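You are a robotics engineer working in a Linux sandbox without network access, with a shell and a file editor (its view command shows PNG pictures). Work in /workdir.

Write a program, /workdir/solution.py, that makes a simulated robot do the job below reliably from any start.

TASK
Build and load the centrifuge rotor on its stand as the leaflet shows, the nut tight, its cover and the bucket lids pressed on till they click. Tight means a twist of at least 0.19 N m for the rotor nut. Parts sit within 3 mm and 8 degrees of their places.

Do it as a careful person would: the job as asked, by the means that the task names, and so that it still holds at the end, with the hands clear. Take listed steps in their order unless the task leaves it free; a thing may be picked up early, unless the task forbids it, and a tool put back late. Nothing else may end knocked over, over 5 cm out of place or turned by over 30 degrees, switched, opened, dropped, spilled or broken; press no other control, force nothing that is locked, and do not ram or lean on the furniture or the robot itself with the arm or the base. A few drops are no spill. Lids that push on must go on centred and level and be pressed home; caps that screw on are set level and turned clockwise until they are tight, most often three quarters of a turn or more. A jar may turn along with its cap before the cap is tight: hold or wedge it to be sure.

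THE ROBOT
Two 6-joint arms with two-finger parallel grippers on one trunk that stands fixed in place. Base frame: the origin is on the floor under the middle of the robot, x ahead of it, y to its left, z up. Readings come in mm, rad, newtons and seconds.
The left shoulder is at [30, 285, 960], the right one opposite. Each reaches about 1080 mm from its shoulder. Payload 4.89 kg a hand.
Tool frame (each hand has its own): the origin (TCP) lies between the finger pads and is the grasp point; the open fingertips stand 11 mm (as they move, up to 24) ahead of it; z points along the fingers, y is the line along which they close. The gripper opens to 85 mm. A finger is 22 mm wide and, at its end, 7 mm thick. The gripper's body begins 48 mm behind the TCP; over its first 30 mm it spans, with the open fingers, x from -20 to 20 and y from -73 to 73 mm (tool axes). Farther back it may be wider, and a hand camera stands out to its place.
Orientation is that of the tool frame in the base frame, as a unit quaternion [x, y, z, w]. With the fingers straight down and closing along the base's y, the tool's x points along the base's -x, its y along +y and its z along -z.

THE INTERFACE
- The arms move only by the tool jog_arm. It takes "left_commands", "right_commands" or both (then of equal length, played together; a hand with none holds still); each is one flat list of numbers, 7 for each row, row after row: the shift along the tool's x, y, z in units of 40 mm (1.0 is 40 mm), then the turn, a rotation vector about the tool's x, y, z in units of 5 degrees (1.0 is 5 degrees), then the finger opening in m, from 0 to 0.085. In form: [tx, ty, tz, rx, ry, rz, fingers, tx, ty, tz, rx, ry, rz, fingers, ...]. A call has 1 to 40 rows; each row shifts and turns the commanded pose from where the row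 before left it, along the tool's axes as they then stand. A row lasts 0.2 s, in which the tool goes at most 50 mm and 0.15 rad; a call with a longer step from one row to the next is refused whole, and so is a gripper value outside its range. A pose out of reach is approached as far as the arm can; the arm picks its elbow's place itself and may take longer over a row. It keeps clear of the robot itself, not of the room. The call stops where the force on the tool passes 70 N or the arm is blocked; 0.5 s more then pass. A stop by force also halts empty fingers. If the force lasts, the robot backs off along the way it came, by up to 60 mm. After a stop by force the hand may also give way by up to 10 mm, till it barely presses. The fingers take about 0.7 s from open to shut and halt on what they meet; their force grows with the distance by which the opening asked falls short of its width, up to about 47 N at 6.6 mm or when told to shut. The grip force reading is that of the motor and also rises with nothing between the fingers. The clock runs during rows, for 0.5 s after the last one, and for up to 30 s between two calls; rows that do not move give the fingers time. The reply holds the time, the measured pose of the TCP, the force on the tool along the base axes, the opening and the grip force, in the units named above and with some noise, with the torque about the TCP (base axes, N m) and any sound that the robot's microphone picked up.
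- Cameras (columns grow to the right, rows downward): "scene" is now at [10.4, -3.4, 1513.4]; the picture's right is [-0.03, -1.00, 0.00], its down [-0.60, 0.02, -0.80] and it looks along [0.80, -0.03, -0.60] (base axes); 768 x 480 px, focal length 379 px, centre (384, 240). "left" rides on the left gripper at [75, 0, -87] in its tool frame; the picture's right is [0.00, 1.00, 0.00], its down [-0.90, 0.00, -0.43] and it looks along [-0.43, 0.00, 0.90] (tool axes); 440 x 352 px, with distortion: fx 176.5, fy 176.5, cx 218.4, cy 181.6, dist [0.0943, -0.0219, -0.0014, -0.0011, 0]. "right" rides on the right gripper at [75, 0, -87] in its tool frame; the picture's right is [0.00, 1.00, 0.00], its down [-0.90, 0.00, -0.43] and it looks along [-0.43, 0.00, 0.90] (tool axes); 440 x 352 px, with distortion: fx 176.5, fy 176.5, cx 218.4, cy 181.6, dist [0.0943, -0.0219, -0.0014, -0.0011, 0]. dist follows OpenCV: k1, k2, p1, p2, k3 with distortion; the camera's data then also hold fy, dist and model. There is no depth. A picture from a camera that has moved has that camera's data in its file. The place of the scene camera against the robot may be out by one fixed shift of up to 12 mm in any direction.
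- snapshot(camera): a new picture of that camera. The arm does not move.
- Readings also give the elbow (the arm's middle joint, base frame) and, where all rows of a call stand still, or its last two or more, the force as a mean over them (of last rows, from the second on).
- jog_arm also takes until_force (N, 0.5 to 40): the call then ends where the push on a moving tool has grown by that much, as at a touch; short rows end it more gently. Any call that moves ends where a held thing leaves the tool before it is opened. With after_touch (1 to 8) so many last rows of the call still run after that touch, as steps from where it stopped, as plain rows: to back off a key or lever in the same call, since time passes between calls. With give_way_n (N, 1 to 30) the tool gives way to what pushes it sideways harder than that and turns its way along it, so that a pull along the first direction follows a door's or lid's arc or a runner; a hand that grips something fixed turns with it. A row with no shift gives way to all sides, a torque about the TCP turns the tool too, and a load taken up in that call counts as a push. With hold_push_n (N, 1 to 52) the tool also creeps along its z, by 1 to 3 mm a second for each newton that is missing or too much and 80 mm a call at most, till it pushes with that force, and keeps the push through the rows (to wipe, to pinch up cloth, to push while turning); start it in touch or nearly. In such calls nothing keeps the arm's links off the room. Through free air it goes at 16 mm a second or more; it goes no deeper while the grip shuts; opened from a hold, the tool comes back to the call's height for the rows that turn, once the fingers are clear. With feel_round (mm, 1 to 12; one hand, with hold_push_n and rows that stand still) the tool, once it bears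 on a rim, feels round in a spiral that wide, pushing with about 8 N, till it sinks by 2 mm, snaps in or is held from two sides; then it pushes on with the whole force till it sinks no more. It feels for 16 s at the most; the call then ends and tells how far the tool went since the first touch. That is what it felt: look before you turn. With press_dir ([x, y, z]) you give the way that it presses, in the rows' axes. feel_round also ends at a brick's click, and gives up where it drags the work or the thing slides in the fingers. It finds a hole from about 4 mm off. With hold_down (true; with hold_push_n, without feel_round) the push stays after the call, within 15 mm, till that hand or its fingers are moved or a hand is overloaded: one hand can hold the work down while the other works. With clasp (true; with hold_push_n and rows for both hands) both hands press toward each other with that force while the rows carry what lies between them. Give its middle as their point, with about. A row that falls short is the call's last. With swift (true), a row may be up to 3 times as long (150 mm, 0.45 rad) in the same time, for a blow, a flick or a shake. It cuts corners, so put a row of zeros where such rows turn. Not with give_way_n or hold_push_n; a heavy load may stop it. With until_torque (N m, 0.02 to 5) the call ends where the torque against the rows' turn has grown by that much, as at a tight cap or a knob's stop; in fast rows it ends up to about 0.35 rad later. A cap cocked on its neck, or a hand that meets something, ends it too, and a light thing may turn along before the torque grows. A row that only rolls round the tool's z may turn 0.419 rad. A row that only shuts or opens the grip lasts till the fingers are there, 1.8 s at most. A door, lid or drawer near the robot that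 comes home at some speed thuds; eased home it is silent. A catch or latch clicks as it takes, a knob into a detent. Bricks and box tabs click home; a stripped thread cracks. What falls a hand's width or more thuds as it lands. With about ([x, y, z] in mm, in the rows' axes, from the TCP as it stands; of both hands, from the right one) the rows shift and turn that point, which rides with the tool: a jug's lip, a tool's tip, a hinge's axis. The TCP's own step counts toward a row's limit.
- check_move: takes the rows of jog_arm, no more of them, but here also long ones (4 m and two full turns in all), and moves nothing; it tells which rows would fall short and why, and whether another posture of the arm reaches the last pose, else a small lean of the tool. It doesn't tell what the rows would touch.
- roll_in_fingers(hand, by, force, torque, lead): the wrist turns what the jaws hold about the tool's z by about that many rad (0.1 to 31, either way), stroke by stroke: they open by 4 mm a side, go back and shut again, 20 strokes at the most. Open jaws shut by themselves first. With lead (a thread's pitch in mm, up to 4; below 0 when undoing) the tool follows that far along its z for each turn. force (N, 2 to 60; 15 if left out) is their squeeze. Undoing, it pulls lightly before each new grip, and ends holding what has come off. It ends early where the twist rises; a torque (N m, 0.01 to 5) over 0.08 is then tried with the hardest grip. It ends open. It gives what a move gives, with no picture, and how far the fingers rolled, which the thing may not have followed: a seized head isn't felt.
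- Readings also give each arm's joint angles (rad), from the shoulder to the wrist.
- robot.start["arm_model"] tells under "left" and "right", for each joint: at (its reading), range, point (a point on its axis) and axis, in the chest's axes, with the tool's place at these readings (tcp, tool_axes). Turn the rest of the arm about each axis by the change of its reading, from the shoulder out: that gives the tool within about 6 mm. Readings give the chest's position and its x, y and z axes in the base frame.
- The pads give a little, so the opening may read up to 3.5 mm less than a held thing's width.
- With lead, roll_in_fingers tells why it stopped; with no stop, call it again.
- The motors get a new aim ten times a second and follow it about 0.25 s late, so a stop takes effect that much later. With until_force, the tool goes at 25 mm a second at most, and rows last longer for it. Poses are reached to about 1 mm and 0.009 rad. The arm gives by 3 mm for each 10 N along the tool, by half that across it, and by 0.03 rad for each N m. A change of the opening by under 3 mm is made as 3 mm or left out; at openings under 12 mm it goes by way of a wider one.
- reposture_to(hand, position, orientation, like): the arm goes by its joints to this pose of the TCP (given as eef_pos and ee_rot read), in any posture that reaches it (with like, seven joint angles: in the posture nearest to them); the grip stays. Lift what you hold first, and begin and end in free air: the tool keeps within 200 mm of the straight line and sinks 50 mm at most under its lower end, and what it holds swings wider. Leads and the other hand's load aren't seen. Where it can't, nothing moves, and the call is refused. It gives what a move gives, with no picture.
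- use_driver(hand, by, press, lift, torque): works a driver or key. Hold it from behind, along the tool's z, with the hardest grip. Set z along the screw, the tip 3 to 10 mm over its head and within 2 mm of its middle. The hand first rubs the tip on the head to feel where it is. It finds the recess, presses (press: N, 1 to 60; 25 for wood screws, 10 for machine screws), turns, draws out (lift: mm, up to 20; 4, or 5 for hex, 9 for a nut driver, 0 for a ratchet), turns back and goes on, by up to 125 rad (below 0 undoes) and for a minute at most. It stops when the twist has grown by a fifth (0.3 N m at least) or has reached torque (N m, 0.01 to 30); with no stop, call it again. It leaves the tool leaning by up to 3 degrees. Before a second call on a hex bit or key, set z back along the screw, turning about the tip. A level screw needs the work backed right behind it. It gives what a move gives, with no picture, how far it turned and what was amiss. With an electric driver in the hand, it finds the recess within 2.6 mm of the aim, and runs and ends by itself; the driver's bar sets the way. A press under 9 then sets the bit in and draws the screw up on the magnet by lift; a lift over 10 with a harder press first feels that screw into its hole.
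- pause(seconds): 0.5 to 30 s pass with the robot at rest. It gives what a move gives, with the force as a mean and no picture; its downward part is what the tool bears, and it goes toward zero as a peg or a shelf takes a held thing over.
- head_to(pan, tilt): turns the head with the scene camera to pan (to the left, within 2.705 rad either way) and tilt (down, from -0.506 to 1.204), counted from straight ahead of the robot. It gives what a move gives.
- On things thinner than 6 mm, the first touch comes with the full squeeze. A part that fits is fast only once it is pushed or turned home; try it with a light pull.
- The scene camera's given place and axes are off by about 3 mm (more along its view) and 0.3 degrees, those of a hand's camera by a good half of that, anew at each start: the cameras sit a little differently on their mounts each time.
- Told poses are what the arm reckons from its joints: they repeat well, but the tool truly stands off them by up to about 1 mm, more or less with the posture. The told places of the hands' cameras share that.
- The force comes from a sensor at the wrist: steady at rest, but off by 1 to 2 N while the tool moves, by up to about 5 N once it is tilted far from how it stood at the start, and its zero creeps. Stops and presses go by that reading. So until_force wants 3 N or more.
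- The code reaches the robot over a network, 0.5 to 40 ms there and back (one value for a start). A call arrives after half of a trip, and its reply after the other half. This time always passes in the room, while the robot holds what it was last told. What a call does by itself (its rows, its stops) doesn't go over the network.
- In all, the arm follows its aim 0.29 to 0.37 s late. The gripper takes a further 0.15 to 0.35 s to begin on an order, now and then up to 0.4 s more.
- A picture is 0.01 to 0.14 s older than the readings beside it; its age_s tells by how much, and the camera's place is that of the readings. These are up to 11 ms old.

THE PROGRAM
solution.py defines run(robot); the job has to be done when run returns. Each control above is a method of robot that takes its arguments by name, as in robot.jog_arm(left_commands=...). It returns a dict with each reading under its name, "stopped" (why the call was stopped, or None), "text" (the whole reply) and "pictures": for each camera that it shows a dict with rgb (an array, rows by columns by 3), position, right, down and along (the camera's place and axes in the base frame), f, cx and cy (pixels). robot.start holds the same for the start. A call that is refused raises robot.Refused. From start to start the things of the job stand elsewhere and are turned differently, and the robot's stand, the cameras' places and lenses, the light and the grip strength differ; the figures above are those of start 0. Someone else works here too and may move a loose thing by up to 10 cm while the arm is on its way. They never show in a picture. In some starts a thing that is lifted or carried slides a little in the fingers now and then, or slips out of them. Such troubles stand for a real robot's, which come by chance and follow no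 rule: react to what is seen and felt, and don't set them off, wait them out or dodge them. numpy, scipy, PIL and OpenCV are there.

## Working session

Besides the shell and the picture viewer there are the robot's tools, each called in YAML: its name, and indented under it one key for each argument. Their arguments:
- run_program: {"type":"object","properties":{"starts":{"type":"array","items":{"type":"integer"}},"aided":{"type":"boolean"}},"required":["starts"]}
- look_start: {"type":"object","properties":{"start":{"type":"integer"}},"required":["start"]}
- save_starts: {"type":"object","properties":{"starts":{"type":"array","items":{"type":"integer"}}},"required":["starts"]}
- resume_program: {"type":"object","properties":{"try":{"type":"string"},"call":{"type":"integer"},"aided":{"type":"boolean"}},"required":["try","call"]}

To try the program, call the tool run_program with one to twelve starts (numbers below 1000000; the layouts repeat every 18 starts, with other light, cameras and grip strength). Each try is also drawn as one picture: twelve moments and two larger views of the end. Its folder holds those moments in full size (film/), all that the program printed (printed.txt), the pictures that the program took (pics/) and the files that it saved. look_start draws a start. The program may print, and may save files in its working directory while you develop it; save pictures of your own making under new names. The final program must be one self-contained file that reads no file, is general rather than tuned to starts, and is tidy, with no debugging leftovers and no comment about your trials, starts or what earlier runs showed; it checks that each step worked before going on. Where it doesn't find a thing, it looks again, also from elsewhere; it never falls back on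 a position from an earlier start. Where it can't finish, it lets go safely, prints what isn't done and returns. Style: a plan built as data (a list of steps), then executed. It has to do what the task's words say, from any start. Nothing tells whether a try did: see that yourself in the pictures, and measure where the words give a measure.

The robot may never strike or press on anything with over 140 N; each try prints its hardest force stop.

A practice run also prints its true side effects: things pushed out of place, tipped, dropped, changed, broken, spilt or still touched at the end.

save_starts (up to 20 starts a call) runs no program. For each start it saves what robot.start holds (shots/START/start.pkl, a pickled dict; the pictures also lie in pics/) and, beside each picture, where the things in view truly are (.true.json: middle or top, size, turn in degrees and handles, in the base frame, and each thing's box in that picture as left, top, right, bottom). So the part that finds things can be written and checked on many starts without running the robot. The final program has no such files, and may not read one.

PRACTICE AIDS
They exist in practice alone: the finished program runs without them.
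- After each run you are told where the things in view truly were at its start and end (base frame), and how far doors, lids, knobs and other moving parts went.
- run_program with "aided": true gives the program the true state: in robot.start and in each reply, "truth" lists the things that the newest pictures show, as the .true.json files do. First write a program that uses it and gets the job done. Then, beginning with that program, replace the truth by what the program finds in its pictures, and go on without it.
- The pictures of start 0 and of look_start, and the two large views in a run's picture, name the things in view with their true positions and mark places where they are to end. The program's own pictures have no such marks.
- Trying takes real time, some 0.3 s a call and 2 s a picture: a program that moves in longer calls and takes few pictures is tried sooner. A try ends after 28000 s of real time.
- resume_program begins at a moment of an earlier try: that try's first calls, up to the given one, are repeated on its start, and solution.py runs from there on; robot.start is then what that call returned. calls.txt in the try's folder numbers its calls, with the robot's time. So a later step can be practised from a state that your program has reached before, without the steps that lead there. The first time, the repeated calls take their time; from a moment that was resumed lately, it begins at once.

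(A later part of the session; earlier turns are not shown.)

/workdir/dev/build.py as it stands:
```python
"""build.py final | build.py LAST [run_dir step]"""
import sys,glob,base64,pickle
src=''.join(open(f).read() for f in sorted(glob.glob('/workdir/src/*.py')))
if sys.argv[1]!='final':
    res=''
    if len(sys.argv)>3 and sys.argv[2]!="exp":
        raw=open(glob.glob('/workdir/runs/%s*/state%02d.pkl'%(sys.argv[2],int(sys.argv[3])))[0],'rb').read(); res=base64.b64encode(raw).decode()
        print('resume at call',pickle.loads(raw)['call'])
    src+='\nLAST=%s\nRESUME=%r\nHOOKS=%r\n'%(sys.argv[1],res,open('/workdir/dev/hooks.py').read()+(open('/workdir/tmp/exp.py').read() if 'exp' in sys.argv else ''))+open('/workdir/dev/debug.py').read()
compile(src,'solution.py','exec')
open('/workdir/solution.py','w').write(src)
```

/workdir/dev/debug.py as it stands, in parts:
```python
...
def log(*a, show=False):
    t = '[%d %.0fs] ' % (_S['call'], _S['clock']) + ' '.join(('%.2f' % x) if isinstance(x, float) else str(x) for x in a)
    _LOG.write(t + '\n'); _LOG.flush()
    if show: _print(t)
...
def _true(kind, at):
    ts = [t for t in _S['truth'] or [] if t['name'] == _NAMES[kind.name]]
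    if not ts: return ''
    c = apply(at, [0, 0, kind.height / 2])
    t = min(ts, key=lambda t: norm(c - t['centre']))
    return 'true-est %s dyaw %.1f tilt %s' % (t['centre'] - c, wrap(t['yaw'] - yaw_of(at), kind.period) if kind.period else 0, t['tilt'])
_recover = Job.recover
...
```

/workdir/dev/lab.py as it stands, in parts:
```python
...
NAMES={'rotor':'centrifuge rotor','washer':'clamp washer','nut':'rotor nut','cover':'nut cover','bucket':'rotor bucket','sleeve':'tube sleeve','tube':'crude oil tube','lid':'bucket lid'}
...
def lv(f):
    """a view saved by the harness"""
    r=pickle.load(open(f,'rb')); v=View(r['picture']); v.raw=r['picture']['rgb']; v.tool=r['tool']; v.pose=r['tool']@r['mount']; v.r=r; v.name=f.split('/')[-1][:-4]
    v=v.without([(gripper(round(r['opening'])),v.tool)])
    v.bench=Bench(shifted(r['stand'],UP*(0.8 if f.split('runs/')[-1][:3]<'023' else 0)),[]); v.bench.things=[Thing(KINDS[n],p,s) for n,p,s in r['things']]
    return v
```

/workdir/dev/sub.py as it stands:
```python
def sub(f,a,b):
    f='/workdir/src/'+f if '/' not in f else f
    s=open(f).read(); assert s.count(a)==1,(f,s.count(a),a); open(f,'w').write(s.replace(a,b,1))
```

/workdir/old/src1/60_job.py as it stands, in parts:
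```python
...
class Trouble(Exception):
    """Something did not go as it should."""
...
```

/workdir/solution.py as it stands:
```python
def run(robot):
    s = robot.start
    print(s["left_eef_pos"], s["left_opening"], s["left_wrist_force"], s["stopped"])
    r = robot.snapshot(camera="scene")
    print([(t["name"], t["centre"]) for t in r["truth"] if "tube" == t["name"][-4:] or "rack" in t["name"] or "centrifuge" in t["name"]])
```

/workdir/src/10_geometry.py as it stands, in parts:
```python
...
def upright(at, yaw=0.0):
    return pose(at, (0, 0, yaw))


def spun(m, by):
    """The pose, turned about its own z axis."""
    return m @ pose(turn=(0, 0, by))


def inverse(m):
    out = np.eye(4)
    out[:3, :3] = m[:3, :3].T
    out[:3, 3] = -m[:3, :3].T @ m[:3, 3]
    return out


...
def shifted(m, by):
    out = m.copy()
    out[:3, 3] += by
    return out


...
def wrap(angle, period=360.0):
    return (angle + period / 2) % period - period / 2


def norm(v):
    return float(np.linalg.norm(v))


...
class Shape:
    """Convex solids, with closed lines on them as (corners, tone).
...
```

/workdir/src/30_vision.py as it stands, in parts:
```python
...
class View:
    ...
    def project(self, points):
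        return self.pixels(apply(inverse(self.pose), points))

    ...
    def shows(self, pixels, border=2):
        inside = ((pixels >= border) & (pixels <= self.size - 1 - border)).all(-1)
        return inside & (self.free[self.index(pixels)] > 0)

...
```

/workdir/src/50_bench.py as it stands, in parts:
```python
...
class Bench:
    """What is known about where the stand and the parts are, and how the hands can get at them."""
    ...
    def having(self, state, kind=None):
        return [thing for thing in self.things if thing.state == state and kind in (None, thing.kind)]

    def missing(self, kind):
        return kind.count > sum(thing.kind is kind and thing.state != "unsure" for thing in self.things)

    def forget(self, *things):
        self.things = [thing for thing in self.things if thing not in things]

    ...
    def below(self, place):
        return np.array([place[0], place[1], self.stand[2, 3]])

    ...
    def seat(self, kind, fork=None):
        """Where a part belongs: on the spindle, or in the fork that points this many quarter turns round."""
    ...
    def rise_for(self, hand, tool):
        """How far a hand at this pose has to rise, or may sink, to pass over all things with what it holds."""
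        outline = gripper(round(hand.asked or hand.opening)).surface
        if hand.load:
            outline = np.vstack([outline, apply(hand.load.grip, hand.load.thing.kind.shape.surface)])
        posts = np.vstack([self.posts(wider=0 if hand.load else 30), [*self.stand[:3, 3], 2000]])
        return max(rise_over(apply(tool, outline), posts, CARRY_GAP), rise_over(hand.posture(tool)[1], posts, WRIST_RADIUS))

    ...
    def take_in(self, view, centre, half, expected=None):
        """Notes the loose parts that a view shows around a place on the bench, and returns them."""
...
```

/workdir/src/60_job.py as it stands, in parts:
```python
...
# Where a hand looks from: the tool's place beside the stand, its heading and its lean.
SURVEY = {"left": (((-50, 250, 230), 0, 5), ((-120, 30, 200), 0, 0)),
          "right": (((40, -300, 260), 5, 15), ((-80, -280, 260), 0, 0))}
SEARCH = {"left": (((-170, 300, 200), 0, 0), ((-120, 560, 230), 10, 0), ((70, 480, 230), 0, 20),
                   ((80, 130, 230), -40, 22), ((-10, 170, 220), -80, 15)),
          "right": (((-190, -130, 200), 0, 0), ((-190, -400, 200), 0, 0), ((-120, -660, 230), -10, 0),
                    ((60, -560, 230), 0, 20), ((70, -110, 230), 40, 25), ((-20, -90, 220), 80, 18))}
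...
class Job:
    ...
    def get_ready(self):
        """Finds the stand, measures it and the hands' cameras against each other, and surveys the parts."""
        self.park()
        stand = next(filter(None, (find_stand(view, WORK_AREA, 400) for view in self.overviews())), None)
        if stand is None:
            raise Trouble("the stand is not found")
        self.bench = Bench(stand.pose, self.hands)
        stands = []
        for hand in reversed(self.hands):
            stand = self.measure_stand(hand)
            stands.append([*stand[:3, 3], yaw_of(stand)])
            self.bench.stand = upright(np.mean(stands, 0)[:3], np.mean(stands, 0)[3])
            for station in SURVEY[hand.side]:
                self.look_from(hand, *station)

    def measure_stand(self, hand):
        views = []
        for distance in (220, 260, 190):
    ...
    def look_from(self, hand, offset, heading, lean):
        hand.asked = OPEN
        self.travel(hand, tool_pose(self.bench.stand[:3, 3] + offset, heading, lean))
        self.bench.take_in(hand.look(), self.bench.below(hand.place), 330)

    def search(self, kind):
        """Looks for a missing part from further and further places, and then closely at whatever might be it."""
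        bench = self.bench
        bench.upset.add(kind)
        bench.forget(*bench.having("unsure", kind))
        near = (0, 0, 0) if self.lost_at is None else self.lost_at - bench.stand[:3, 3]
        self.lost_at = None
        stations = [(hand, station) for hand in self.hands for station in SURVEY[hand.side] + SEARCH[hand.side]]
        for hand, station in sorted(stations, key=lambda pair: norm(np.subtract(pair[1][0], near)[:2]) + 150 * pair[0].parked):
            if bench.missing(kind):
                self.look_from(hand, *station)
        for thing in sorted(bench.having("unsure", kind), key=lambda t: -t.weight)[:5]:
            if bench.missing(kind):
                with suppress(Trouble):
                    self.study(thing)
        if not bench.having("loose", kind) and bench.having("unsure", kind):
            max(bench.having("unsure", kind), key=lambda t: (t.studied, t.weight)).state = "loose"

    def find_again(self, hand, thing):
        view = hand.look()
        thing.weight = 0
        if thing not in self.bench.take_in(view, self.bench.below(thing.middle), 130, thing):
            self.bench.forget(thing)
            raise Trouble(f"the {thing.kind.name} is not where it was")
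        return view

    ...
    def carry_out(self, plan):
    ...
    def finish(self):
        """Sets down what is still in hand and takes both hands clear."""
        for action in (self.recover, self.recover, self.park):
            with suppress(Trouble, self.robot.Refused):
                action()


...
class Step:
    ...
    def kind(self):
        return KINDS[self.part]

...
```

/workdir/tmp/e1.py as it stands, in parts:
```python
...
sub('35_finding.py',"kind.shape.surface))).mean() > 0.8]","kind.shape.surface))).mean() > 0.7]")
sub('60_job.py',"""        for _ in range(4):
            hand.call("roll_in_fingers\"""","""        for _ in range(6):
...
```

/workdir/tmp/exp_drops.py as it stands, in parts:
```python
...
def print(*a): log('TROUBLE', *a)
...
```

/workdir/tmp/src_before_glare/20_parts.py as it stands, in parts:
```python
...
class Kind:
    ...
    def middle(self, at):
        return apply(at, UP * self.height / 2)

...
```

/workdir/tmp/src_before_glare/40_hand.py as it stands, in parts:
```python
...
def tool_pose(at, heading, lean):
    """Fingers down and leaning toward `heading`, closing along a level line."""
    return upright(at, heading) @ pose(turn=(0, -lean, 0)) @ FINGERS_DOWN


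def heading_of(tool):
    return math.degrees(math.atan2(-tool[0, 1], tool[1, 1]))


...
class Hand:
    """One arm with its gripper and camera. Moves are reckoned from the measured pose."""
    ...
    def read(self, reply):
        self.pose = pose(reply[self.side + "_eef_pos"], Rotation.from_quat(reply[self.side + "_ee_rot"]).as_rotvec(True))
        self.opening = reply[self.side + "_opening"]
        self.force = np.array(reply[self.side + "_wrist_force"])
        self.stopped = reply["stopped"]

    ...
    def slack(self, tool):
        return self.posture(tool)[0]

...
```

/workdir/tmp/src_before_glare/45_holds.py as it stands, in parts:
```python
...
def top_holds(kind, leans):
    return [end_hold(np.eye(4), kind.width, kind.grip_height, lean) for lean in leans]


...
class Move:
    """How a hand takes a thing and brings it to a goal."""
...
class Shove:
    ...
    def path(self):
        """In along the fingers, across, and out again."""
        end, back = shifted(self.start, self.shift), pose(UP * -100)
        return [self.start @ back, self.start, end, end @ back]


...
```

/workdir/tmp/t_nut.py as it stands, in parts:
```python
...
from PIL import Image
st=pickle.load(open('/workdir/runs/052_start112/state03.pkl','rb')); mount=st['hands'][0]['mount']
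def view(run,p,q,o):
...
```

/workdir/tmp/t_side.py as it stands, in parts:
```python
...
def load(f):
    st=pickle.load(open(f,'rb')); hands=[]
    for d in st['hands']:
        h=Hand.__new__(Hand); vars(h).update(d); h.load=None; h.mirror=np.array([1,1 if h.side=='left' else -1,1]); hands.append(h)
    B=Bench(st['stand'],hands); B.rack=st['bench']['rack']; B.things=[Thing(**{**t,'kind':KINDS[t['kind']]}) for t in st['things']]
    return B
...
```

resume_program:
  try: "049_start112"
  call: 36
  aided: true

```text
start 112: the program ran to its end; ended at 91 s after 1 calls; force stops 0; side effects: cf rotor is still touched; picture: runs/059_start112/film.png
truly, at the start (base frame, mm): centrifuge rotor middle [717.0, 296.0, 916.0], turned -92.0 degrees; clamp washer middle [745.0, 174.0, 903.0], turned -119.0 degrees; rotor bucket middle [865.0, -117.0, 939.0], turned -62.0 degrees; tube sleeve middle [780.0, -129.0, 923.0], turned -84.0 degrees; crude oil tube middle [941.0, 349.0, 956.0], turned -116.0 degrees; rotor bucket middle [883.0, -206.0, 939.0], turned -88.0 degrees; tube sleeve middle [773.0, -228.0, 923.0], turned -57.0 degrees; crude oil tube middle [917.0, 298.0, 956.0], turned -116.0 degrees; rotor bucket middle [884.0, -290.0, 939.0], turned -90.0 degrees; tube sleeve middle [771.0, -299.0, 923.0], turned -103.0 degrees; crude oil tube middle [893.0, 248.0, 956.0], turned -116.0 degrees; rotor bucket middle [891.0, -426.0, 939.0], turned -93.0 degrees; tube sleeve middle [796.0, -375.0, 923.0], turned -111.0 degrees; crude oil tube middle [869.0, 197.0, 956.0], turned -116.0 degrees; rotor nut middle [638.0, 44.0, 910.0], turned -111.0 degrees; nut cover middle [703.0, 50.0, 906.0], turned -77.0 degrees
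truly, at the end (base frame, mm): centrifuge rotor middle [779.0, 343.0, 939.0], turned -92.0 degrees; clamp washer middle [745.0, 174.0, 903.0], turned -119.0 degrees; rotor bucket middle [865.0, -117.0, 939.0], turned -62.0 degrees; tube sleeve middle [780.0, -129.0, 923.0], turned -84.0 degrees; crude oil tube middle [941.0, 349.0, 956.0], turned -116.0 degrees; rotor bucket middle [883.0, -206.0, 939.0], turned -88.0 degrees; tube sleeve middle [773.0, -228.0, 923.0], turned -57.0 degrees; crude oil tube middle [917.0, 298.0, 956.0], turned -116.0 degrees; rotor bucket middle [884.0, -290.0, 939.0], turned -90.0 degrees; tube sleeve middle [771.0, -299.0, 923.0], turned -103.0 degrees; crude oil tube middle [893.0, 248.0, 956.0], turned -116.0 degrees; rotor bucket middle [891.0, -426.0, 939.0], turned -93.0 degrees; tube sleeve middle [796.0, -375.0, 923.0], turned -111.0 degrees; crude oil tube middle [869.0, 197.0, 956.0], turned -116.0 degrees; rotor nut middle [638.0, 44.0, 910.0], turned -111.0 degrees; nut cover middle [703.0, 50.0, 906.0], turned -77.0 degrees
[779.3, 343.6, 943.6] 62.3 [0.2, 0.7, -3.9] None
[('centrifuge rotor', [779.0, 343.0, 939.0]), ('crude oil tube', [941.0, 349.0, 956.0]), ('crude oil tube', [917.0, 298.0, 956.0]), ('crude oil tube', [893.0, 248.0, 956.0]), ('crude oil tube', [869.0, 197.0, 956.0])]
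```

```bash
cd /workdir; grep -h "\] stand " runs/052_start112/log.txt | cut -c1-900; grep -h " seen " runs/052_start112/log.txt | head -4 | grep -o "('tube'[^)]*)" ; python3 - <<'E'
import glob,pickle
from collections import Counter
for f in sorted(glob.glob('runs/0[3-5]*/state00.pkl')):
    st=pickle.load(open(f,'rb'))
    c=Counter(t['kind'] for t in st['things'] if t['state']=='loose'); u=Counter(t['kind'] for t in st['things'] if t['state']=='unsure')
    miss={k:n-c[k] for k,n in dict(rotor=1,washer=1,nut=1,cover=1,bucket=4,sleeve=4,tube=4,lid=4).items() if c[k]!=n}
    print(f.split('/')[1][:3]+f.split('/')[1][9:],(miss,dict(u)) if miss or u else '',end='; ')
E
```

```text
[25 68s] stand [820.72  50.05 899.69] yaw 0.1 tilt 0.0 [('sleeve', [773.0, -227.0], 1.0), ('sleeve', [795.0, -374.0], 0.97), ('sleeve', [771.0, -299.0], 1.0), ('bucket', [891.0, -426.0], 0.95), ('sleeve', [781.0, -128.0], 0.87), ('bucket', [866.0, -115.0], 0.98), ('bucket', [884.0, -205.0], 0.95), ('bucket', [884.0, -290.0], 0.93), ('lid', [690.0, -117.0], 0.92), ('lid', [666.0, -379.0], 0.77), ('lid', [609.0, -234.0], 0.75), ('nut', [637.0, 46.0], 0.8), ('lid', [692.0, -199.0], 0.72), ('cover', [705.0, 52.0], 0.91), ('rotor', [717.0, 298.0], 0.85), ('tube', [893.0, 249.0], 1.0), ('tube', [917.0, 299.0], 1.0), ('tube', [942.0, 350.0], 1.0), ('washer', [747.0, 175.0], 1.0)]
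('tube', [893.1, 248.9], 0, 1.0, 3.6, '[-0.13 -0.9  -0.17] dyaw 0.0 tilt 0')
('tube', [917.2, 299.4], 0, 1.0, 3.6, '[-0.15 -1.37 -0.14] dyaw 0.0 tilt 0')
('tube', [941.6, 349.9], 0, 1.0, 3.5, '[-0.57 -0.92 -0.16] dyaw 0.0 tilt 0')
03018 ({'tube': 1}, {'cover': 2}); 03019 ({'tube': 1, 'lid': 2}, {'lid': 1, 'bucket': 1}); 03020 ({'washer': 1, 'tube': 1}, {'nut': 1, 'washer': 1}); 03021 ({'cover': 1}, {'cover': 1}); 03022 ({'tube': 2, 'lid': 2}, {'lid': 1, 'washer': 1, 'tube': 1}); 03023 ({'tube': 2, 'lid': 1}, {'nut': 1, 'cover': 1}); 03024 ({'cover': 1, 'lid': 1}, {'lid': 1, 'cover': 1}); 03025 ({'tube': 1, 'lid': 1}, {'lid': 1}); 03226 ; 03227 ({'tube': 1}, {'nut': 1}); 03228 ; 03229 ({'tube': 1, 'lid': 2}, {'nut': 1, 'lid': 1}); 03230 ({'tube': 1}, {'nut': 1}); 03231 ({'tube': 1}, {'nut': 1}); 03232 ({'tube': 1}, {'cover': 1, 'nut': 1, 'washer': 1}); 03233 ({'tube': 1}, {}); 03234 ({'tube': 1}, {}); 03235 ({}, {'nut': 1}); 03236 ({'tube': 1}, {}); 03237 ({'tube': 1}, {'bucket': 1}); 04040 ({'tube': 1}, {}); 04041 ({'tube': 2, 'lid': 1}, {'washer': 1, 'lid': 1}); 04042 ; 04043 ({'cover': 1, 'tube': 1}, {'nut': 1, 'cover': 1}); 04044 ; 04045 ({'tube': 1}, {}); 04046 ; 04047 ({'cover': 1, 'tube': 2, 'lid': 1}, {'nut': 2, 'cover': 2, 'tube': 1}); 04148 ({}, {'washer': 1}); 04149 ({'cover': 1, 'tube': 1}, {'washer': 1, 'cover': 1}); 04150 ({'tube': 1}, {'nut': 1}); 04151 ({'tube': 1}, {}); 04152 ({'cover': 1, 'tube': 1, 'lid': 1}, {'washer': 1, 'lid': 1, 'cover': 2}); 04153 ({'washer': -1}, {'nut': 1}); 04154 ({'tube': 1}, {'cover': 1}); 04155 ({'tube': 1}, {'bucket': 1}); 04156 ({'cover': 1, 'tube': 1, 'lid': 1}, {'cover': 1, 'washer': 1}); 04157 ({'cover': 1, 'tube': 1, 'lid': 2}, {'lid': 1, 'cover': 1}); 04158 ({'washer': 1, 'tube': 1}, {'washer': 2}); 04159 ({'tube': 2,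 'lid': 2}, {'washer': 1, 'lid': 2}); 04749 ({'cover': 1, 'tube': 1}, {'washer': 1, 'cover': 1}); 04751 ({'tube': 1}, {}); 04754 ({'tube': 1}, {'cover': 1}); 04758 ({'tube': 1}, {'nut': 1, 'washer': 1}); 04850 ({'tube': 1}, {'nut': 1}); 04852 ({'cover': 1, 'tube': 1, 'lid': 1}, {'lid': 1, 'cover': 1}); 04857 ({'cover': 1, 'tube': 1, 'lid': 1}, {'cover': 1}); 052112 ({'tube': 1}, {}); 
```

```bash
cd /workdir; cat > tmp/t_survey.py <<'E'
exec(open('/workdir/dev/lab.py').read())
import time
from multiprocessing import Pool
cv2.setNumThreads(1)
def one(d):
    st=pickle.load(open(d+'/state00.pkl','rb')); mounts={h['side']:h['mount'] for h in st['hands']}
    fs=[f for f in sorted(glob.glob(d+'/v*.pkl')) if int(f[-8:-4])<=st['call']]
    if len(fs)!=10: return d,None
    V=[]
    for f in fs:
        v=lv(f); v.pose=v.tool@mounts[v.r['side']]; V.append(v)
    truth={}
    for v in V:
        for t in v.r['truth'] or []: truth[(t['name'],*np.round(np.array(t['centre'])/5))]=t
    out=[]
    for use in ([3,4,8,9],range(10)):
        B=Bench(st['stand'],[])
        for k in use:
            v=V[k]
            B.take_in(v,B.below(v.tool[:3,3]),330) if k in (3,4,8,9) else B.take_in(v,st['stand'][:3,3],260)
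        miss={k.name:k.count-len(B.having('loose',k)) for k in KINDS.values() if k.count!=len(B.having('loose',k))}
        err=[(min([norm(t.middle-x['centre']) for x in truth.values() if x['name']==NAMES[t.kind.name]],default=-1),t) for t in B.having('loose')]
        out.append((miss,[(t.kind.name,t.middle[:2].round().tolist(),round(e,1),round(t.support,2)) for e,t in err if e>5]))
    return d,out
with Pool(8) as p:
    for d,out in p.map(one,[d for d in sorted(glob.glob('/workdir/runs/0*')) if d.split('/')[-1][:3] in('032','040','041','047','048','052') and glob.glob(d+'/state00.pkl')]):
        print(d.split('/')[-1],out and out[0],'->',out and out[1])
E
nproc; time OMP_NUM_THREADS=1 python3 tmp/t_survey.py
```

```text
2
Still running in the background as job /tmp/bash_jobs.1000/5b781936dd47 (pid 6270).
```

```bash
cat /tmp/bash_jobs.1000/5b781936dd47/stdout /tmp/bash_jobs.1000/5b781936dd47/stderr | tr -d "'" | cut -c1-230
```

```text
2
032_start26 ({lid: 1}, []) -> ({lid: 1}, [])
032_start27 ({tube: 1}, []) -> ({nut: -1, tube: 1}, [(nut, [929.0, 318.0], 316.7, 0.66)])
032_start28 ({}, []) -> ({}, [])
032_start29 ({tube: 1, lid: 2}, []) -> ({lid: 2}, [])
032_start30 ({tube: 1}, []) -> ({tube: 1}, [(bucket, [955.0, -197.0], 5.2, 0.98)])
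032_start31 ({tube: 1}, []) -> ({tube: 1}, [])
032_start32 ({tube: 1}, []) -> ({tube: 1}, [])
032_start33 ({tube: 1}, []) -> ({tube: 1}, [])
032_start34 ({tube: 1}, []) -> ({}, [])
032_start35 ({}, []) -> ({}, [])
032_start36 ({tube: 1}, []) -> ({tube: 1}, [])
032_start37 ({tube: 1}, []) -> ({}, [])
040_start40 ({tube: 1}, []) -> ({}, [])
040_start41 ({tube: 2, lid: 1}, []) -> ({tube: 2, lid: 1}, [])
040_start42 ({}, []) -> ({}, [])
040_start43 ({cover: 1, tube: 1}, []) -> ({tube: 1}, [])
040_start44 ({}, []) -> ({}, [])
040_start45 ({tube: 1}, []) -> ({tube: 1}, [])
040_start46 ({}, []) -> ({}, [])
040_start47 ({cover: 1, tube: 2, lid: 1}, [(bucket, [1008.0, -361.0], 6.6, 0.97)]) -> ({lid: 1}, [(tube, [876.0, 262.0], 6.2, 0.89), (bucket, [1008.0, -361.0], 6.6, 0.97)])
041_start48 ({}, []) -> ({}, [])
041_start49 ({cover: 1, tube: 1}, []) -> ({tube: 1}, [])
041_start50 ({tube: 1}, []) -> ({tube: 1}, [])
041_start51 ({tube: 1}, []) -> ({tube: 1}, [])
041_start52 ({cover: 1, tube: 1, lid: 1}, []) -> ({cover: 1, lid: 1}, [])
041_start53 ({washer: -1}, [(washer, [629.0, 42.0], 98.2, 0.81)]) -> ({washer: -1}, [(washer, [629.0, 42.0], 98.2, 0.81)])
041_start54 ({tube: 1}, [(cover, [748.0, -256.0], 210.8, 0.74)]) -> ({washer: -1, cover: -1, tube: 1}, [(washer, [869.0, -179.0], 310.9, 0.76), (cover, [748.0, -256.0], 210.8, 0.74)])
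041_start55 ({tube: 1}, []) -> ({}, [])
041_start56 ({cover: 1, tube: 1, lid: 1}, []) -> ({tube: 1, lid: 1}, [])
041_start57 ({cover: 1, tube: 1, lid: 2}, []) -> ({tube: 1, lid: 1}, [])
041_start58 ({washer: 1, tube: 1}, []) -> ({}, [])
041_start59 ({tube: 2, lid: 2}, []) -> ({tube: 2, lid: 1}, [])
047_start49 ({cover: 1, tube: 1}, []) -> ({tube: 1}, [])
047_start51 ({tube: 1}, []) -> ({tube: 1}, [])
047_start54 ({tube: 1}, [(cover, [748.0, -257.0], 211.1, 0.81)]) -> ({cover: -1, tube: 1}, [(cover, [748.0, -257.0], 211.1, 0.81)])
047_start58 ({tube: 1}, []) -> ({}, [])
048_start50 ({tube: 1}, []) -> ({tube: 1}, [])
048_start52 ({cover: 1, tube: 1, lid: 1}, []) -> ({cover: 1, lid: 1}, [])
048_start57 ({cover: 1, tube: 1, lid: 1}, []) -> ({tube: 1, lid: 1}, [])
052_start112 ({tube: 1}, []) -> ({}, [])

real	10m54.490s
user	21m21.264s
sys	0m12.569s
```

```bash
cd /workdir; cat > tmp/t_stations.py <<'E'
exec(open('/workdir/dev/lab.py').read())
L={}
for d in sorted(glob.glob('/workdir/runs/0*')):
    if d.split('/')[-1][:3] not in('032','040','041'): continue
    n=int(d.split('start')[-1])%18
    if n in L: continue
    T={}
    for f in sorted(glob.glob(d+'/v*.pkl'))[:10]:
        for t in pickle.load(open(f,'rb'))['truth'] or []:
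            if not any(k[0]==t['name'] and norm(np.subtract(k[1:],t['centre']))<8 for k in T): T[(t['name'],*t['centre'])]=t
    L[n]=[(k,np.array(t['centre'])) for t in T.values() for k in NAMES if NAMES[k]==t['name']]
print({n:len(v) for n,v in sorted(L.items())})
for k in NAMES:
    P=np.array([c for v in L.values() for kk,c in v if kk==k])-[820,50,0]; print(k,P.min(0)[:2],P.max(0)[:2])
st=pickle.load(open('/workdir/runs/052_start112/state00.pkl','rb')); hands=[]
for d in st['hands']:
    h=Hand.__new__(Hand); vars(h).update(d); h.load=None; h.mirror=np.array([1,1 if h.side=='left' else -1,1]); hands.append(h)
v=lv('/workdir/runs/052_start112/'+sorted(f.split('/')[-1] for f in glob.glob('/workdir/runs/052_start112/v*.pkl'))[8])
v.free=cv2.erode(v.free,np.ones((5,5)))
stand=upright((820,50,900)); B=Bench(stand,hands)
items=[(k,c) for vv in L.values() for k,c in vv]
def pts(k,c):
    kind=KINDS[k]; s=Shape([TUBE_CAP]) if k=='tube' else kind.shape
    p=s.corners; return p[np.linspace(0,len(p)-1,24).astype(int)]+c-UP*kind.height/2
PP=np.array([pts(*i) for i in items]); far={'washer':400,'nut':380,'cover':380,'tube':430,'lid':400}
lim=np.array([far.get(k,480) for k,c in items])
def cover(h,off,hd,ln):
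    tool=tool_pose(stand[:3,3]+off,hd,ln)
    if h.slack(tool)<8 or B.rise_for(h,tool)>-5 or np.isnan(h.slack(tool)): return None
    v.pose=tool@h.mount
    return v.shows(v.project(PP)).all(1)&(np.linalg.norm(PP.mean(1)-v.eye,axis=1)<lim)&(np.abs(PP.mean(1)-tool[:3,3])[:,:2].max(1)<310)
for h in hands: h.asked=OPEN
cur=[cover(h,*s) for h in hands for s in SURVEY[h.side]]
print('now',Counter(items[i][0] for i in np.where(~np.any([c for c in cur if c is not None],0))[0]),[c is None for c in cur])
C={}
for h in hands:
    for x,y,z,hd,ln in itertools.product(range(-200,121,40),range(-440,441,40),(200,230,260),(-30,0,30),(0,10,20,28)):
        if y*h.mirror[1]<-60: continue
        c=cover(h,(x,y,z),hd,ln)
        if c is not None: C[(h.side,(x,y,z),hd,ln)]=c
pickle.dump((items,C,cur),open('/workdir/tmp/stations.pkl','wb')); print(len(C))
E
time python3 tmp/t_stations.py
```

```text
{0: 16, 1: 16, 2: 16, 3: 16, 4: 16, 5: 16, 6: 16, 7: 16, 8: 16, 9: 16, 10: 16, 11: 16, 12: 16, 13: 16, 14: 16, 15: 16, 16: 16, 17: 16}
rotor [-155.  212.] [-80. 296.]
washer [-230.   -9.] [-65. 124.]
nut [-226. -106.] [-84. 129.]
cover [-237. -134.] [-103.    0.]
bucket [  20. -479.] [ 182. -128.]
sleeve [-160. -478.] [ 59. -84.]
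tube [ 20. 146.] [121. 408.]Traceback (most recent call last):
  File "/workdir/tmp/t_stations.py", line 14, in <module>
    P=np.array([c for v in L.values() for kk,c in v if kk==k])-[820,50,0]; print(k,P.min(0)[:2],P.max(0)[:2])
      ~~~~~~~~~~~~~~~~~~~~~~~~~~~~~~~~~~~~~~~~~~~~~~~~~~~~~~~~^~~~~~~~~~~
ValueError: operands could not be broadcast together with shapes (0,) (3,) 

real	0m0.589s
user	0m0.713s
sys	0m0.050s
```

```bash
cd /workdir; python3 - <<'E'
s=open('tmp/t_stations.py').read()
s=s.replace("print({n:len(v)","""    if glob.glob(d+'/state16.pkl'): L[n]+=[('lid',t['pose'][:3,3]+UP*24) for t in pickle.load(open(d+'/state16.pkl','rb'))['things'] if t['kind']=='lid' and t['state']=='loose']
print({n:len(v)""")
open('tmp/t_stations.py','w').write(s)
E
time python3 tmp/t_stations.py; cat > tmp/t_pick.py <<'E'
import pickle,numpy as np,itertools
from collections import Counter
items,C,cur=pickle.load(open('/workdir/tmp/stations.pkl','rb'))
K=list(C); M=np.array([C[k] for k in K])
def miss(c): return dict(Counter(items[i][0] for i in np.where(~c)[0]))
# keep the present four, add greedily
have=np.any([c for c in cur if c is not None],0)
for _ in range(3):
    g=(M&~have).sum(1)+0.001*M.sum(1); j=np.argsort(-g)[:4]; print([(K[i],int(g[i])) for i in j]); have=have|M[j[0]]; print(' left',miss(have))
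E
python3 tmp/t_pick.py
```

```text
{0: 20, 1: 16, 2: 20, 3: 20, 4: 20, 5: 16, 6: 16, 7: 16, 8: 20, 9: 20, 10: 20, 11: 20, 12: 20, 13: 20, 14: 20, 15: 20, 16: 20, 17: 20}
rotor [-155.  212.] [-80. 296.]
washer [-230.   -9.] [-65. 124.]
nut [-226. -106.] [-84. 129.]
cover [-237. -134.] [-103.    0.]
bucket [  20. -479.] [ 182. -128.]
sleeve [-160. -478.] [ 59. -84.]
tube [ 20. 146.] [121. 408.]
lid [-223.51 -488.  ] [-89.51 -84.42]
now Counter({'tube': 19, 'rotor': 4}) [False, False, False, False]
6616
[(('left', (-80, 200, 260), 30, 20), 23), (('left', (-80, 240, 260), 30, 10), 23), (('left', (-80, 200, 260), -30, 0), 23), (('left', (-120, 240, 260), 30, 20), 23)]
 left {}
[(('right', (-160, -200, 230), 0, 20), 0), (('right', (-120, -200, 230), 0, 10), 0), (('right', (-160, -240, 230), 0, 20), 0), (('right', (-80, -200, 230), 0, 0), 0)]
 left {}
[(('right', (-160, -200, 230), 0, 20), 0), (('right', (-120, -200, 230), 0, 10), 0), (('right', (-160, -240, 230), 0, 20), 0), (('right', (-80, -200, 230), 0, 0), 0)]
 left {}
real	1m23.242s
user	1m4.461s
sys	0m18.906s
```

```bash
cd /workdir; cat >> tmp/t_pick.py <<'E'
have=np.any([c for c in cur if c is not None],0)
tube=np.array([k=='tube' for k,c in items]); lid=np.array([k=='lid' for k,c in items])
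g=(M&~have).sum(1)*100+(M&tube).sum(1)*3+M.sum(1)*0.1
for i in np.argsort(-g)[:14]: print(K[i],(M[i]&~have).sum(),(M[i]&tube).sum(),M[i].sum())
print('tubes seen by the present ones',[(c&tube).sum() for c in cur],'lids',[(c&lid).sum() for c in cur],lid.sum())
E
python3 tmp/t_pick.py | tail -15
```

```text
('left', (-80, 200, 260), 30, 20) 23 68 83
('left', (-120, 280, 260), 30, 20) 23 64 79
('left', (-80, 240, 260), 30, 10) 23 62 83
('left', (-120, 240, 260), 30, 20) 23 62 79
('left', (-40, 280, 260), 30, 0) 23 60 77
('left', (-80, 280, 260), 30, 10) 23 60 75
('left', (-40, 320, 260), 30, 0) 23 58 73
('left', (-40, 280, 230), 30, 0) 23 53 68
('left', (-120, 280, 230), 30, 20) 23 51 66
('left', (-120, 240, 230), 30, 20) 23 50 67
('left', (-80, 280, 230), 30, 10) 23 50 65
('left', (-160, 280, 230), 30, 28) 23 49 64
('left', (-80, 200, 260), -30, 0) 23 46 81
('left', (-160, 240, 260), -30, 20) 23 46 74
tubes seen by the present ones [np.int64(53), np.int64(0), np.int64(0), np.int64(0)] lids [np.int64(0), np.int64(17), np.int64(0), np.int64(56)] 56
```

```bash
cd /workdir; python3 - <<'E'
import sys; sys.path.insert(0,'dev')
from sub import sub
sub('60_job.py','''SURVEY = {"left": (((-50, 250, 230), 0, 5), ((-120, 30, 200), 0, 0)),''','''SURVEY = {"left": (((-80, 200, 260), 30, 20), ((-50, 250, 230), 0, 5), ((-120, 30, 200), 0, 0)),''')
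sub('60_job.py','''        """Finds the stand, measures it and the hands' cameras against each other, and surveys the parts."""''',
'''        """Finds the stand, measures it and the hands' cameras against each other, and finds all that could be knocked."""''')
sub('60_job.py','''                self.look_from(hand, *station)

    def measure_stand''','''                self.look_from(hand, *station)
        self.look_round([kind for kind in KINDS.values() if kind.height > CARRY_GAP], SEARCH)

    def measure_stand''')
sub('60_job.py','''    def search(self, kind):
        """Looks for a missing part from further and further places, and then closely at whatever might be it."""
        bench = self.bench
        bench.upset.add(kind)
        bench.forget(*bench.having("unsure", kind))
        near = (0, 0, 0) if self.lost_at is None else self.lost_at - bench.stand[:3, 3]
        self.lost_at = None
        stations = [(hand, station) for hand in self.hands for station in SURVEY[hand.side] + SEARCH[hand.side]]
        for hand, station in sorted(stations, key=lambda pair: norm(np.subtract(pair[1][0], near)[:2]) + 150 * pair[0].parked):
            if bench.missing(kind):
                self.look_from(hand, *station)
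''','''    def look_round(self, kinds, *rounds):
        """Looks from further and further places, for as long as a part of these kinds is missing."""
        near = (0, 0, 0) if self.lost_at is None else self.lost_at - self.bench.stand[:3, 3]
        stations = [(hand, station) for hand in self.hands for places in rounds for station in places[hand.side]]
        for hand, station in sorted(stations, key=lambda pair: norm(np.subtract(pair[1][0], near)[:2]) + 150 * pair[0].parked):
            if any(map(self.bench.missing, kinds)):
                self.look_from(hand, *station)

    def search(self, kind):
        """Looks round for a missing part, which may have fallen over, and then closely at whatever might be it."""
        bench = self.bench
        bench.upset.add(kind)
        bench.forget(*bench.having("unsure", kind))
        self.look_round([kind], SURVEY, SEARCH)
''')
sub('60_job.py','''key=lambda t: (t.studied, t.weight)).state = "loose"
''','''key=lambda t: (t.studied, t.weight)).state = "loose"
        self.lost_at = None
''')
sub('60_job.py','''            self.bench.forget(thing)
            raise Trouble(f"the {thing.kind.name} is not where it was")''','''            self.bench.forget(thing)
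            self.lost_at = thing.middle
            raise Trouble(f"the {thing.kind.name} is not where it was")''')
E
grep -n "lost_at" src/*.py; python3 - <<'E'
exec(open('/workdir/dev/lab.py').read())
st=pickle.load(open('/workdir/runs/052_start112/state00.pkl','rb'))
for d in st['hands']:
    h=Hand.__new__(Hand); vars(h).update(d); h.mirror=np.array([1,1 if h.side=='left' else -1,1])
    print(h.side,[round(h.slack(tool_pose(np.add((820,50,900),o),a,b))) for o,a,b in SURVEY[h.side]+SEARCH[h.side]])
E
```

```text
src/60_job.py:29:        self.lost_at = None        # where a part went missing that has not been looked for yet
src/60_job.py:106:        near = (0, 0, 0) if self.lost_at is None else self.lost_at - self.bench.stand[:3, 3]
src/60_job.py:124:        self.lost_at = None
src/60_job.py:131:            self.lost_at = thing.middle
src/60_job.py:161:            if self.lost_at is not None or not bench.having("loose", kind):
src/60_job.py:205:        self.lost_at = end[:3, 3]
src/60_job.py:464:            self.lost_at = move.goal[:3, 3]
src/60_job.py:479:            hand.load, self.lost_at = None, hand.place
left [58, 70, 70, 70, 70, 64, 41, 55]
right [51, 70, 70, 70, 70, 64, 30, 40]
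```

```bash
cd /workdir; cp tmp/exp.py tmp/exp_blind.py; cat > tmp/exp.py <<'E'
def experiment(job, robot, L, R):
    B = job.bench; step = PLAN[2]; kind = step.kind
    nut = B.having('loose', kind)[0]; hold = top_holds(kind, (0,))[0]; seat = B.seat(kind)
    spin = wrap(heading_of(L.pose) - heading_of(nut.pose @ hold.tool))
    move = Move(L, nut, hold, spin, seat, spun(seat, wrap(heading_of(L.pose) - heading_of(seat @ hold.tool))) @ hold.tool, 0)
    move.grip = move.taken = shifted(inverse(spun(np.eye(4), spin) @ hold.tool), (-0.6, 0, 0.5)); nut.state = 'held'
    L.load, L.asked = move, 0
    def once(name, value):
        def f(*a):
            delattr(job, name); job.move = move; return value
        setattr(job, name, f)
    once('fetch', move); once('travel', None); once('line_up', seat); once('lower', True)
    job.carry_out(PLAN[:4]); job.finish(); log('END', show=True)
E
python3 dev/build.py 4 052 2 exp
```

```text
resume at call 61
```

resume_program:
  try: "049_start112"
  call: 77
  aided: true

```text
start 112: the program ran to its end; ended at 163 s after 0 calls; force stops 0; side effects: cf nut is still touched; picture: runs/060_start112/film.png
truly, at the start (base frame, mm): centrifuge rotor middle [717.0, 296.0, 916.0], turned -92.0 degrees; clamp washer middle [745.0, 174.0, 903.0], turned -119.0 degrees; rotor bucket middle [865.0, -117.0, 939.0], turned -62.0 degrees; tube sleeve middle [780.0, -129.0, 923.0], turned -84.0 degrees; crude oil tube middle [941.0, 349.0, 956.0], turned -116.0 degrees; rotor bucket middle [883.0, -206.0, 939.0], turned -88.0 degrees; tube sleeve middle [773.0, -228.0, 923.0], turned -57.0 degrees; crude oil tube middle [917.0, 298.0, 956.0], turned -116.0 degrees; rotor bucket middle [884.0, -290.0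, 939.0], turned -90.0 degrees; tube sleeve middle [771.0, -299.0, 923.0], turned -103.0 degrees; crude oil tube middle [893.0, 248.0, 956.0], turned -116.0 degrees; rotor bucket middle [891.0, -426.0, 939.0], turned -93.0 degrees; tube sleeve middle [796.0, -375.0, 923.0], turned -111.0 degrees; crude oil tube middle [869.0, 197.0, 956.0], turned -116.0 degrees; rotor nut middle [638.0, 44.0, 910.0], turned -111.0 degrees; nut cover middle [703.0, 50.0, 906.0], turned -77.0 degrees
truly, at the end (base frame, mm): centrifuge rotor middle [820.0, 50.0, 982.0], turned -90.0 degrees; clamp washer middle [820.0, 49.0, 1001.0], turned -129.0 degrees; rotor bucket middle [865.0, -117.0, 939.0], turned -62.0 degrees; tube sleeve middle [780.0, -129.0, 923.0], turned -84.0 degrees; crude oil tube middle [933.0, 335.0, 956.0], turned -111.0 degrees; rotor bucket middle [883.0, -206.0, 939.0], turned -88.0 degrees; tube sleeve middle [773.0, -228.0, 923.0], turned -57.0 degrees; crude oil tube middle [913.0, 283.0, 956.0], turned -111.0 degrees; rotor bucket middle [884.0, -290.0, 939.0], turned -90.0 degrees; tube sleeve middle [771.0, -299.0, 923.0], turned -103.0 degrees; crude oil tube middle [893.0, 230.0, 956.0], turned -111.0 degrees; rotor bucket middle [891.0, -426.0, 939.0], turned -93.0 degrees; tube sleeve middle [796.0, -375.0, 923.0], turned -111.0 degrees; crude oil tube middle [873.0, 176.0, 957.0], turned -111.0 degrees; rotor nut middle [823.0, 47.0, 1024.0], turned -97.0 degrees; nut cover middle [703.0, 50.0, 906.0], turned -77.0 degrees
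[61 0s] FAILED 2 AttributeError("Can't get local object 'experiment.<locals>.once.<locals>.f'")
```

```bash
cd /workdir; sed -i "s/^    once('fetch', move)/    _S['step'] = 2; once('fetch', move)/" tmp/exp.py; python3 dev/build.py 4 052 2 exp
```

```text
resume at call 61
```

resume_program:
  try: "049_start112"
  call: 77
  aided: true

```text
start 112: the program ran to its end; ended at 442 s after 62 calls; force stops 0; side effects: none; picture: runs/061_start112/film.png
truly, at the start (base frame, mm): centrifuge rotor middle [717.0, 296.0, 916.0], turned -92.0 degrees; clamp washer middle [745.0, 174.0, 903.0], turned -119.0 degrees; rotor bucket middle [865.0, -117.0, 939.0], turned -62.0 degrees; tube sleeve middle [780.0, -129.0, 923.0], turned -84.0 degrees; crude oil tube middle [941.0, 349.0, 956.0], turned -116.0 degrees; rotor bucket middle [883.0, -206.0, 939.0], turned -88.0 degrees; tube sleeve middle [773.0, -228.0, 923.0], turned -57.0 degrees; crude oil tube middle [917.0, 298.0, 956.0], turned -116.0 degrees; rotor bucket middle [884.0, -290.0, 939.0], turned -90.0 degrees; tube sleeve middle [771.0, -299.0, 923.0], turned -103.0 degrees; crude oil tube middle [893.0, 248.0, 956.0], turned -116.0 degrees; rotor bucket middle [891.0, -426.0, 939.0], turned -93.0 degrees; tube sleeve middle [796.0, -375.0, 923.0], turned -111.0 degrees; crude oil tube middle [869.0, 197.0, 956.0], turned -116.0 degrees; rotor nut middle [638.0, 44.0, 910.0], turned -111.0 degrees; nut cover middle [703.0, 50.0, 906.0], turned -77.0 degrees
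truly, at the end (base frame, mm): centrifuge rotor middle [820.0, 50.0, 982.0], turned -90.0 degrees; clamp washer middle [820.0, 49.0, 1001.0], turned -129.0 degrees; rotor bucket middle [865.0, -117.0, 939.0], turned -62.0 degrees; tube sleeve middle [780.0, -129.0, 923.0], turned -84.0 degrees; crude oil tube middle [933.0, 335.0, 956.0], turned -111.0 degrees; rotor bucket middle [883.0, -206.0, 939.0], turned -88.0 degrees; tube sleeve middle [773.0, -228.0, 923.0], turned -57.0 degrees; crude oil tube middle [913.0, 283.0, 956.0], turned -111.0 degrees; rotor bucket middle [884.0, -290.0, 939.0], turned -90.0 degrees; tube sleeve middle [771.0, -299.0, 923.0], turned -103.0 degrees; crude oil tube middle [893.0, 230.0, 956.0], turned -111.0 degrees; rotor bucket middle [891.0, -426.0, 939.0], turned -93.0 degrees; tube sleeve middle [796.0, -375.0, 923.0], turned -111.0 degrees; crude oil tube middle [873.0, 176.0, 957.0], turned -111.0 degrees; rotor nut middle [820.0, 50.0, 1015.0], turned -77.0 degrees; nut cover middle [820.0, 50.0, 1025.0], turned -78.0 degrees
[65 167s] TROUBLE nut: it sits too far off the wrist's axis to be turned
[123 442s] END
```

```bash
cd /workdir; grep -v "jog_arm .* {} \|  look \| seen " runs/061_start112/log.txt | sed 's/array//g; s/true-est/te/; s/  */ /g' | cut -c1-200 | head -50
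```

```text
[62 0s] grip [-6.17 -0.13 1.04] tilt 5.1 sup 0.78 147 te [-1.64 0.38 1.22] dyaw 0.0 tilt 1
[64 165s] grip [-6.29 -0.13 1.13] tilt 5.1 sup 0.78 147 te [-1.8 0.75 1.89] dyaw 0.0 tilt 3
[64 165s] sight [-0.31 -0.75 -1.08] sup 0.68 rotor [0.3] None
[65 167s] TROUBLE nut: it sits too far off the wrist's axis to be turned
[66 168s] pause l 0 {'seconds': 1} [ 813.2 53.2 1042.3] F [ 0.4 0.6 -1.2] T [-0.09 0.02 -0.03] o 27.70 | 
[68 174s] jog_arm l 7 {'until_force': 5} [630.1 50.1 925.1] F [0.1 0.7 0.2] T [-0.11 0.05 -0.02] o 27.70 | stopped in row 6 (left hand): the force on the tool changed by as much as was asked
[72 182s] sight [-0.39 -0.63 -0.87] sup 0.33 rotor [0.1] ('nut', ([ 1.12, -0.09, 104.36]), 'te [-185.45 -3.34 -103.69] dyaw 0.0 tilt 0')
[74 186s] sight [-0.6 0.37 -0.93] sup 0.30 rotor [0.1] ('nut', ([ -0.34, -0.7 , 104.29]), 'te [-183.79 -3.72 -103.56] dyaw 0.0 tilt 0')
[74 186s] choose left nut at [637. 46. 910.] tilt 0: h-30 l0 -> [ 821. 50. 1004.] tilt 0 h-10 l0 merit 31.9
[78 199s] jog_arm l 11 {'until_force': 8} [636.5 46.2 925.3] F [0.6 0.7 0.7] T [-0.11 0.08 -0.02] o 46.10 | 
[82 204s] grip [-0.18 0.06 0.23] tilt 0.5 sup 0.78 141 te [-0.57 -0.01 1.19] dyaw 0.0 tilt 0
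[84 208s] grip [-0.28 -0.01 0.58] tilt 0.8 sup 0.71 141 te [-0.81 -0.17 1.03] dyaw 0.0 tilt 1
[84 208s] sight [-0.24 -0.11 -0.98] sup 0.89 rotor [-0.1] None
[86 211s] jog_arm l 9 {'until_force': 4} [ 820.5 50.3 1037.4] F [ 0.3 1.1 -0.2] T [-0.12 0.02 0.01] o 27.70 | stopped in row 6 (left hand): the force on the tool changed by as much as was asked
[87 212s] lowered True 7.96
[88 212s] grip [-0.09 0.1 0.37] tilt 0.2 sup 0.71 139 te [-0.69 -0.34 0.32] dyaw 0.0 tilt 0
[89 279s] roll_in_fingers l 0 {'hand': 'left', 'by': 31, 'force': 20, 'torque': 0.3, 'lead': 1.25} [ 820.3 50.2 1034.2] F [0.3 1.3 0.1] T [-0.17 0.04 0.01] o 42.10 | fingers rolled: 18.5 strokes: 7
[90 346s] roll_in_fingers l 0 {'hand': 'left', 'by': 31, 'force': 20, 'torque': 0.3, 'lead': 1.25} [ 820. 49.4 1031. ] F [ 0.7 1.2 -0.5] T [-0.15 0.11 -0.01] o 42.10 | fingers rolled: 15.708 strokes: 
[91 381s] roll_in_fingers l 0 {'hand': 'left', 'by': 31, 'force': 20, 'torque': 0.3, 'lead': 1.25} [ 819.8 50.3 1031.2] F [ 0.6 0.4 -0.6] T [-0.08 0.12 0. ] o 42.50 | fingers rolled: 3.159 strokes: 4 
[94 384s] sight [-0.51 0.25 -0.7 ] sup 0.72 rotor [0.0] ('nut', ([ 0.79, 0.06, 104.28]), 'te [-1. -0.36 1.22] dyaw 0.0 tilt 0')
[94 384s] RESULT nut None [([820.0, 50.0], [1004.0, 1025.0], -77.0, 0)]
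[94 384s] STEP 3 cover None
[94 384s] choose left cover at [704. 50. 906.] tilt 0: h-10 l10 -> [ 821. 50. 1018.] tilt 0 h-10 l10 merit 30.8
[98 394s] jog_arm l 9 {'until_force': 8} [704.3 51.2 926.6] F [ 0.3 0.7 -0.7] T [-0.08 0.05 -0.03] o 46.10 | 
[103 400s] grip [ 0.3 0.08 -0.01] tilt 0.3 sup 1.00 37 te [-1.06 -0.28 0.53] dyaw 0.0 tilt 0
[105 404s] grip [ 0.55 0.1 -0.2 ] tilt 0.7 sup 1.00 38 te [-1.04 -0.15 0.39] dyaw 0.0 tilt 0
[105 404s] sight [-0.21 -0.33 -0.69] sup 0.82 rotor [0.0] None
[107 409s] jog_arm l 9 {'until_force': 6} [ 820.9 49.7 1046.6] F [0.7 0.8 0.3] T [-0.09 0.09 -0.01] o 28.80 | stopped in row 9 (left hand): the force on the tool changed by as much as was asked
[108 410s] lowered True 2.71
[109 410s] grip [ 1. 0.21 -0.27] tilt 0.7 sup 1.00 38 te [-0.37 -0.06 -0.21] dyaw 0.0 tilt 1
[115 421s] jog_arm l 10 {'until_force': 4} [ 825.6 48.7 1057.9] F [1. 1. 0.] T [-0.15 0.14 -0.05] o 0.00 | stopped in row 9 (left hand): the force on the tool changed by as much as was asked
[116 423s] jog_arm l 10 {'hold_push_n': 15, 'press_dir': [0.16, -0.01, 0.99]} [ 825.4 49.1 1056.1] F [ 0.9 2.6 15.8] T [ 0.03 0.24 -0.03] o 0.00 | heard: snap
[117 426s] jog_arm l 10 {'hold_push_n': 30, 'press_dir': [0.17, -0.01, 0.99]} [ 825.2 49.2 1056. ] F [ 1.8 2.9 29.5] T [-0.02 0.24 -0.05] o 0.00 | 
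[118 429s] jog_arm l 10 {'hold_push_n': 45, 'press_dir': [0.17, -0.01, 0.99]} [ 825. 49.2 1055.9] F [ 2. 3.1 45.1] T [ 0.03 0.38 -0.05] o 0.00 | 
[119 431s] jog_arm l 10 {'hold_push_n': 2, 'press_dir': [0.18, -0.01, 0.98]} [ 825.5 48.7 1056.5] F [1.4 0.2 2.5] T [ 0.01 0.18 -0.02] o 0.00 | 
[121 433s] sight [-0.56 -0.07 -0.33] sup 0.98 rotor [-0.0] ('cover', ([ 0.76, 0.58, 118.04]), 'te [-0.93 -0.57 1.1 ] dyaw 0.0 tilt 0')
[121 433s] RESULT cover None [([820.0, 50.0], [1018.0, 1031.0], -78.0, 0)]
[121 433s] STEP 4 bucket 0
[123 442s] END
```

```bash
cd /workdir; for f in runs/061_*/log.txt runs/04[178]_*/log.txt runs/040_*/log.txt; do awk '/STEP 2 |TROUBLE nut/{p=1} /roll_in/{p=0} p' $f | grep jog_arm | tail -8 | sed 's/.* o \([0-9.]*\) |\(.*force.*\)\?.*/\1\2/; s/ stopped.*/*/' | tr '\n' ' '; echo; done | sort | uniq -c | sort -rn | head -30
```

```text
      3 45.60 29.60 29.60 29.60 29.60 29.60 29.60* 29.60 
      2 47.70 29.60 29.60 29.60 29.60 29.60 29.60* 29.60 
      1 47.60 30.00 30.00 30.00 30.00 30.00 30.00* 30.00 
      1 47.50 30.00 30.00 30.00 30.00 30.00 30.00* 30.00 
      1 46.40 28.10 28.10 28.10 28.10 28.10 27.50* 27.50 
      1 46.10 27.70 27.70 27.70 27.70 27.70 27.70* 27.70 
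      1 46.00 27.50 27.50 27.50 27.50 27.50 27.50* 27.50 
      1 45.60 30.00 30.00 30.00 30.00 30.00 30.00* 30.00 
      1 45.60 29.60 29.60 29.60 29.60 29.60 28.80* 28.80 
      1 45.50 29.60 29.60 29.60 29.60 29.60 29.60* 29.60 
      1 45.50 27.50 27.50 27.50 27.50 27.50 27.50* 27.50 
      1 45.20 29.60 29.60 29.60 29.60 29.60 29.30* 29.30 
      1 45.20 28.70 28.70 28.70 28.70 28.70 28.10* 28.10 
      1 45.10 27.70 27.70 27.70 27.70 27.70 27.70* 27.70 
      1 44.90 29.30 29.30 29.30 28.80 28.80 28.10* 28.10 
      1 44.70 30.00 30.00 30.00 30.00 30.00 30.00* 30.00 
      1 30.00 30.00* 30.00 45.20 45.20 45.20 45.20 30.00 
      1 30.00 30.00 30.00 30.00 30.00 30.00 30.00* 30.00 
      1 29.60 29.60* 29.60 46.40 46.40 46.40 46.40 29.60 
      1 29.60 29.60 29.60 29.60 29.60 29.60 29.20* 29.20 
      1 29.60 29.60 28.10 28.10 28.10 28.10 27.60* 27.60 
      1 29.60 29.10* 29.10 46.00 46.00 46.00 46.00 29.10 
      1 28.80 28.80 28.80 28.80 28.80 28.80 28.20* 28.20 
      1 27.70 27.70 27.70 27.70* 27.70 27.70 27.70* 27.70 
      1 27.70 27.70 27.70 27.70 27.70 27.70 27.70* 27.70 
```

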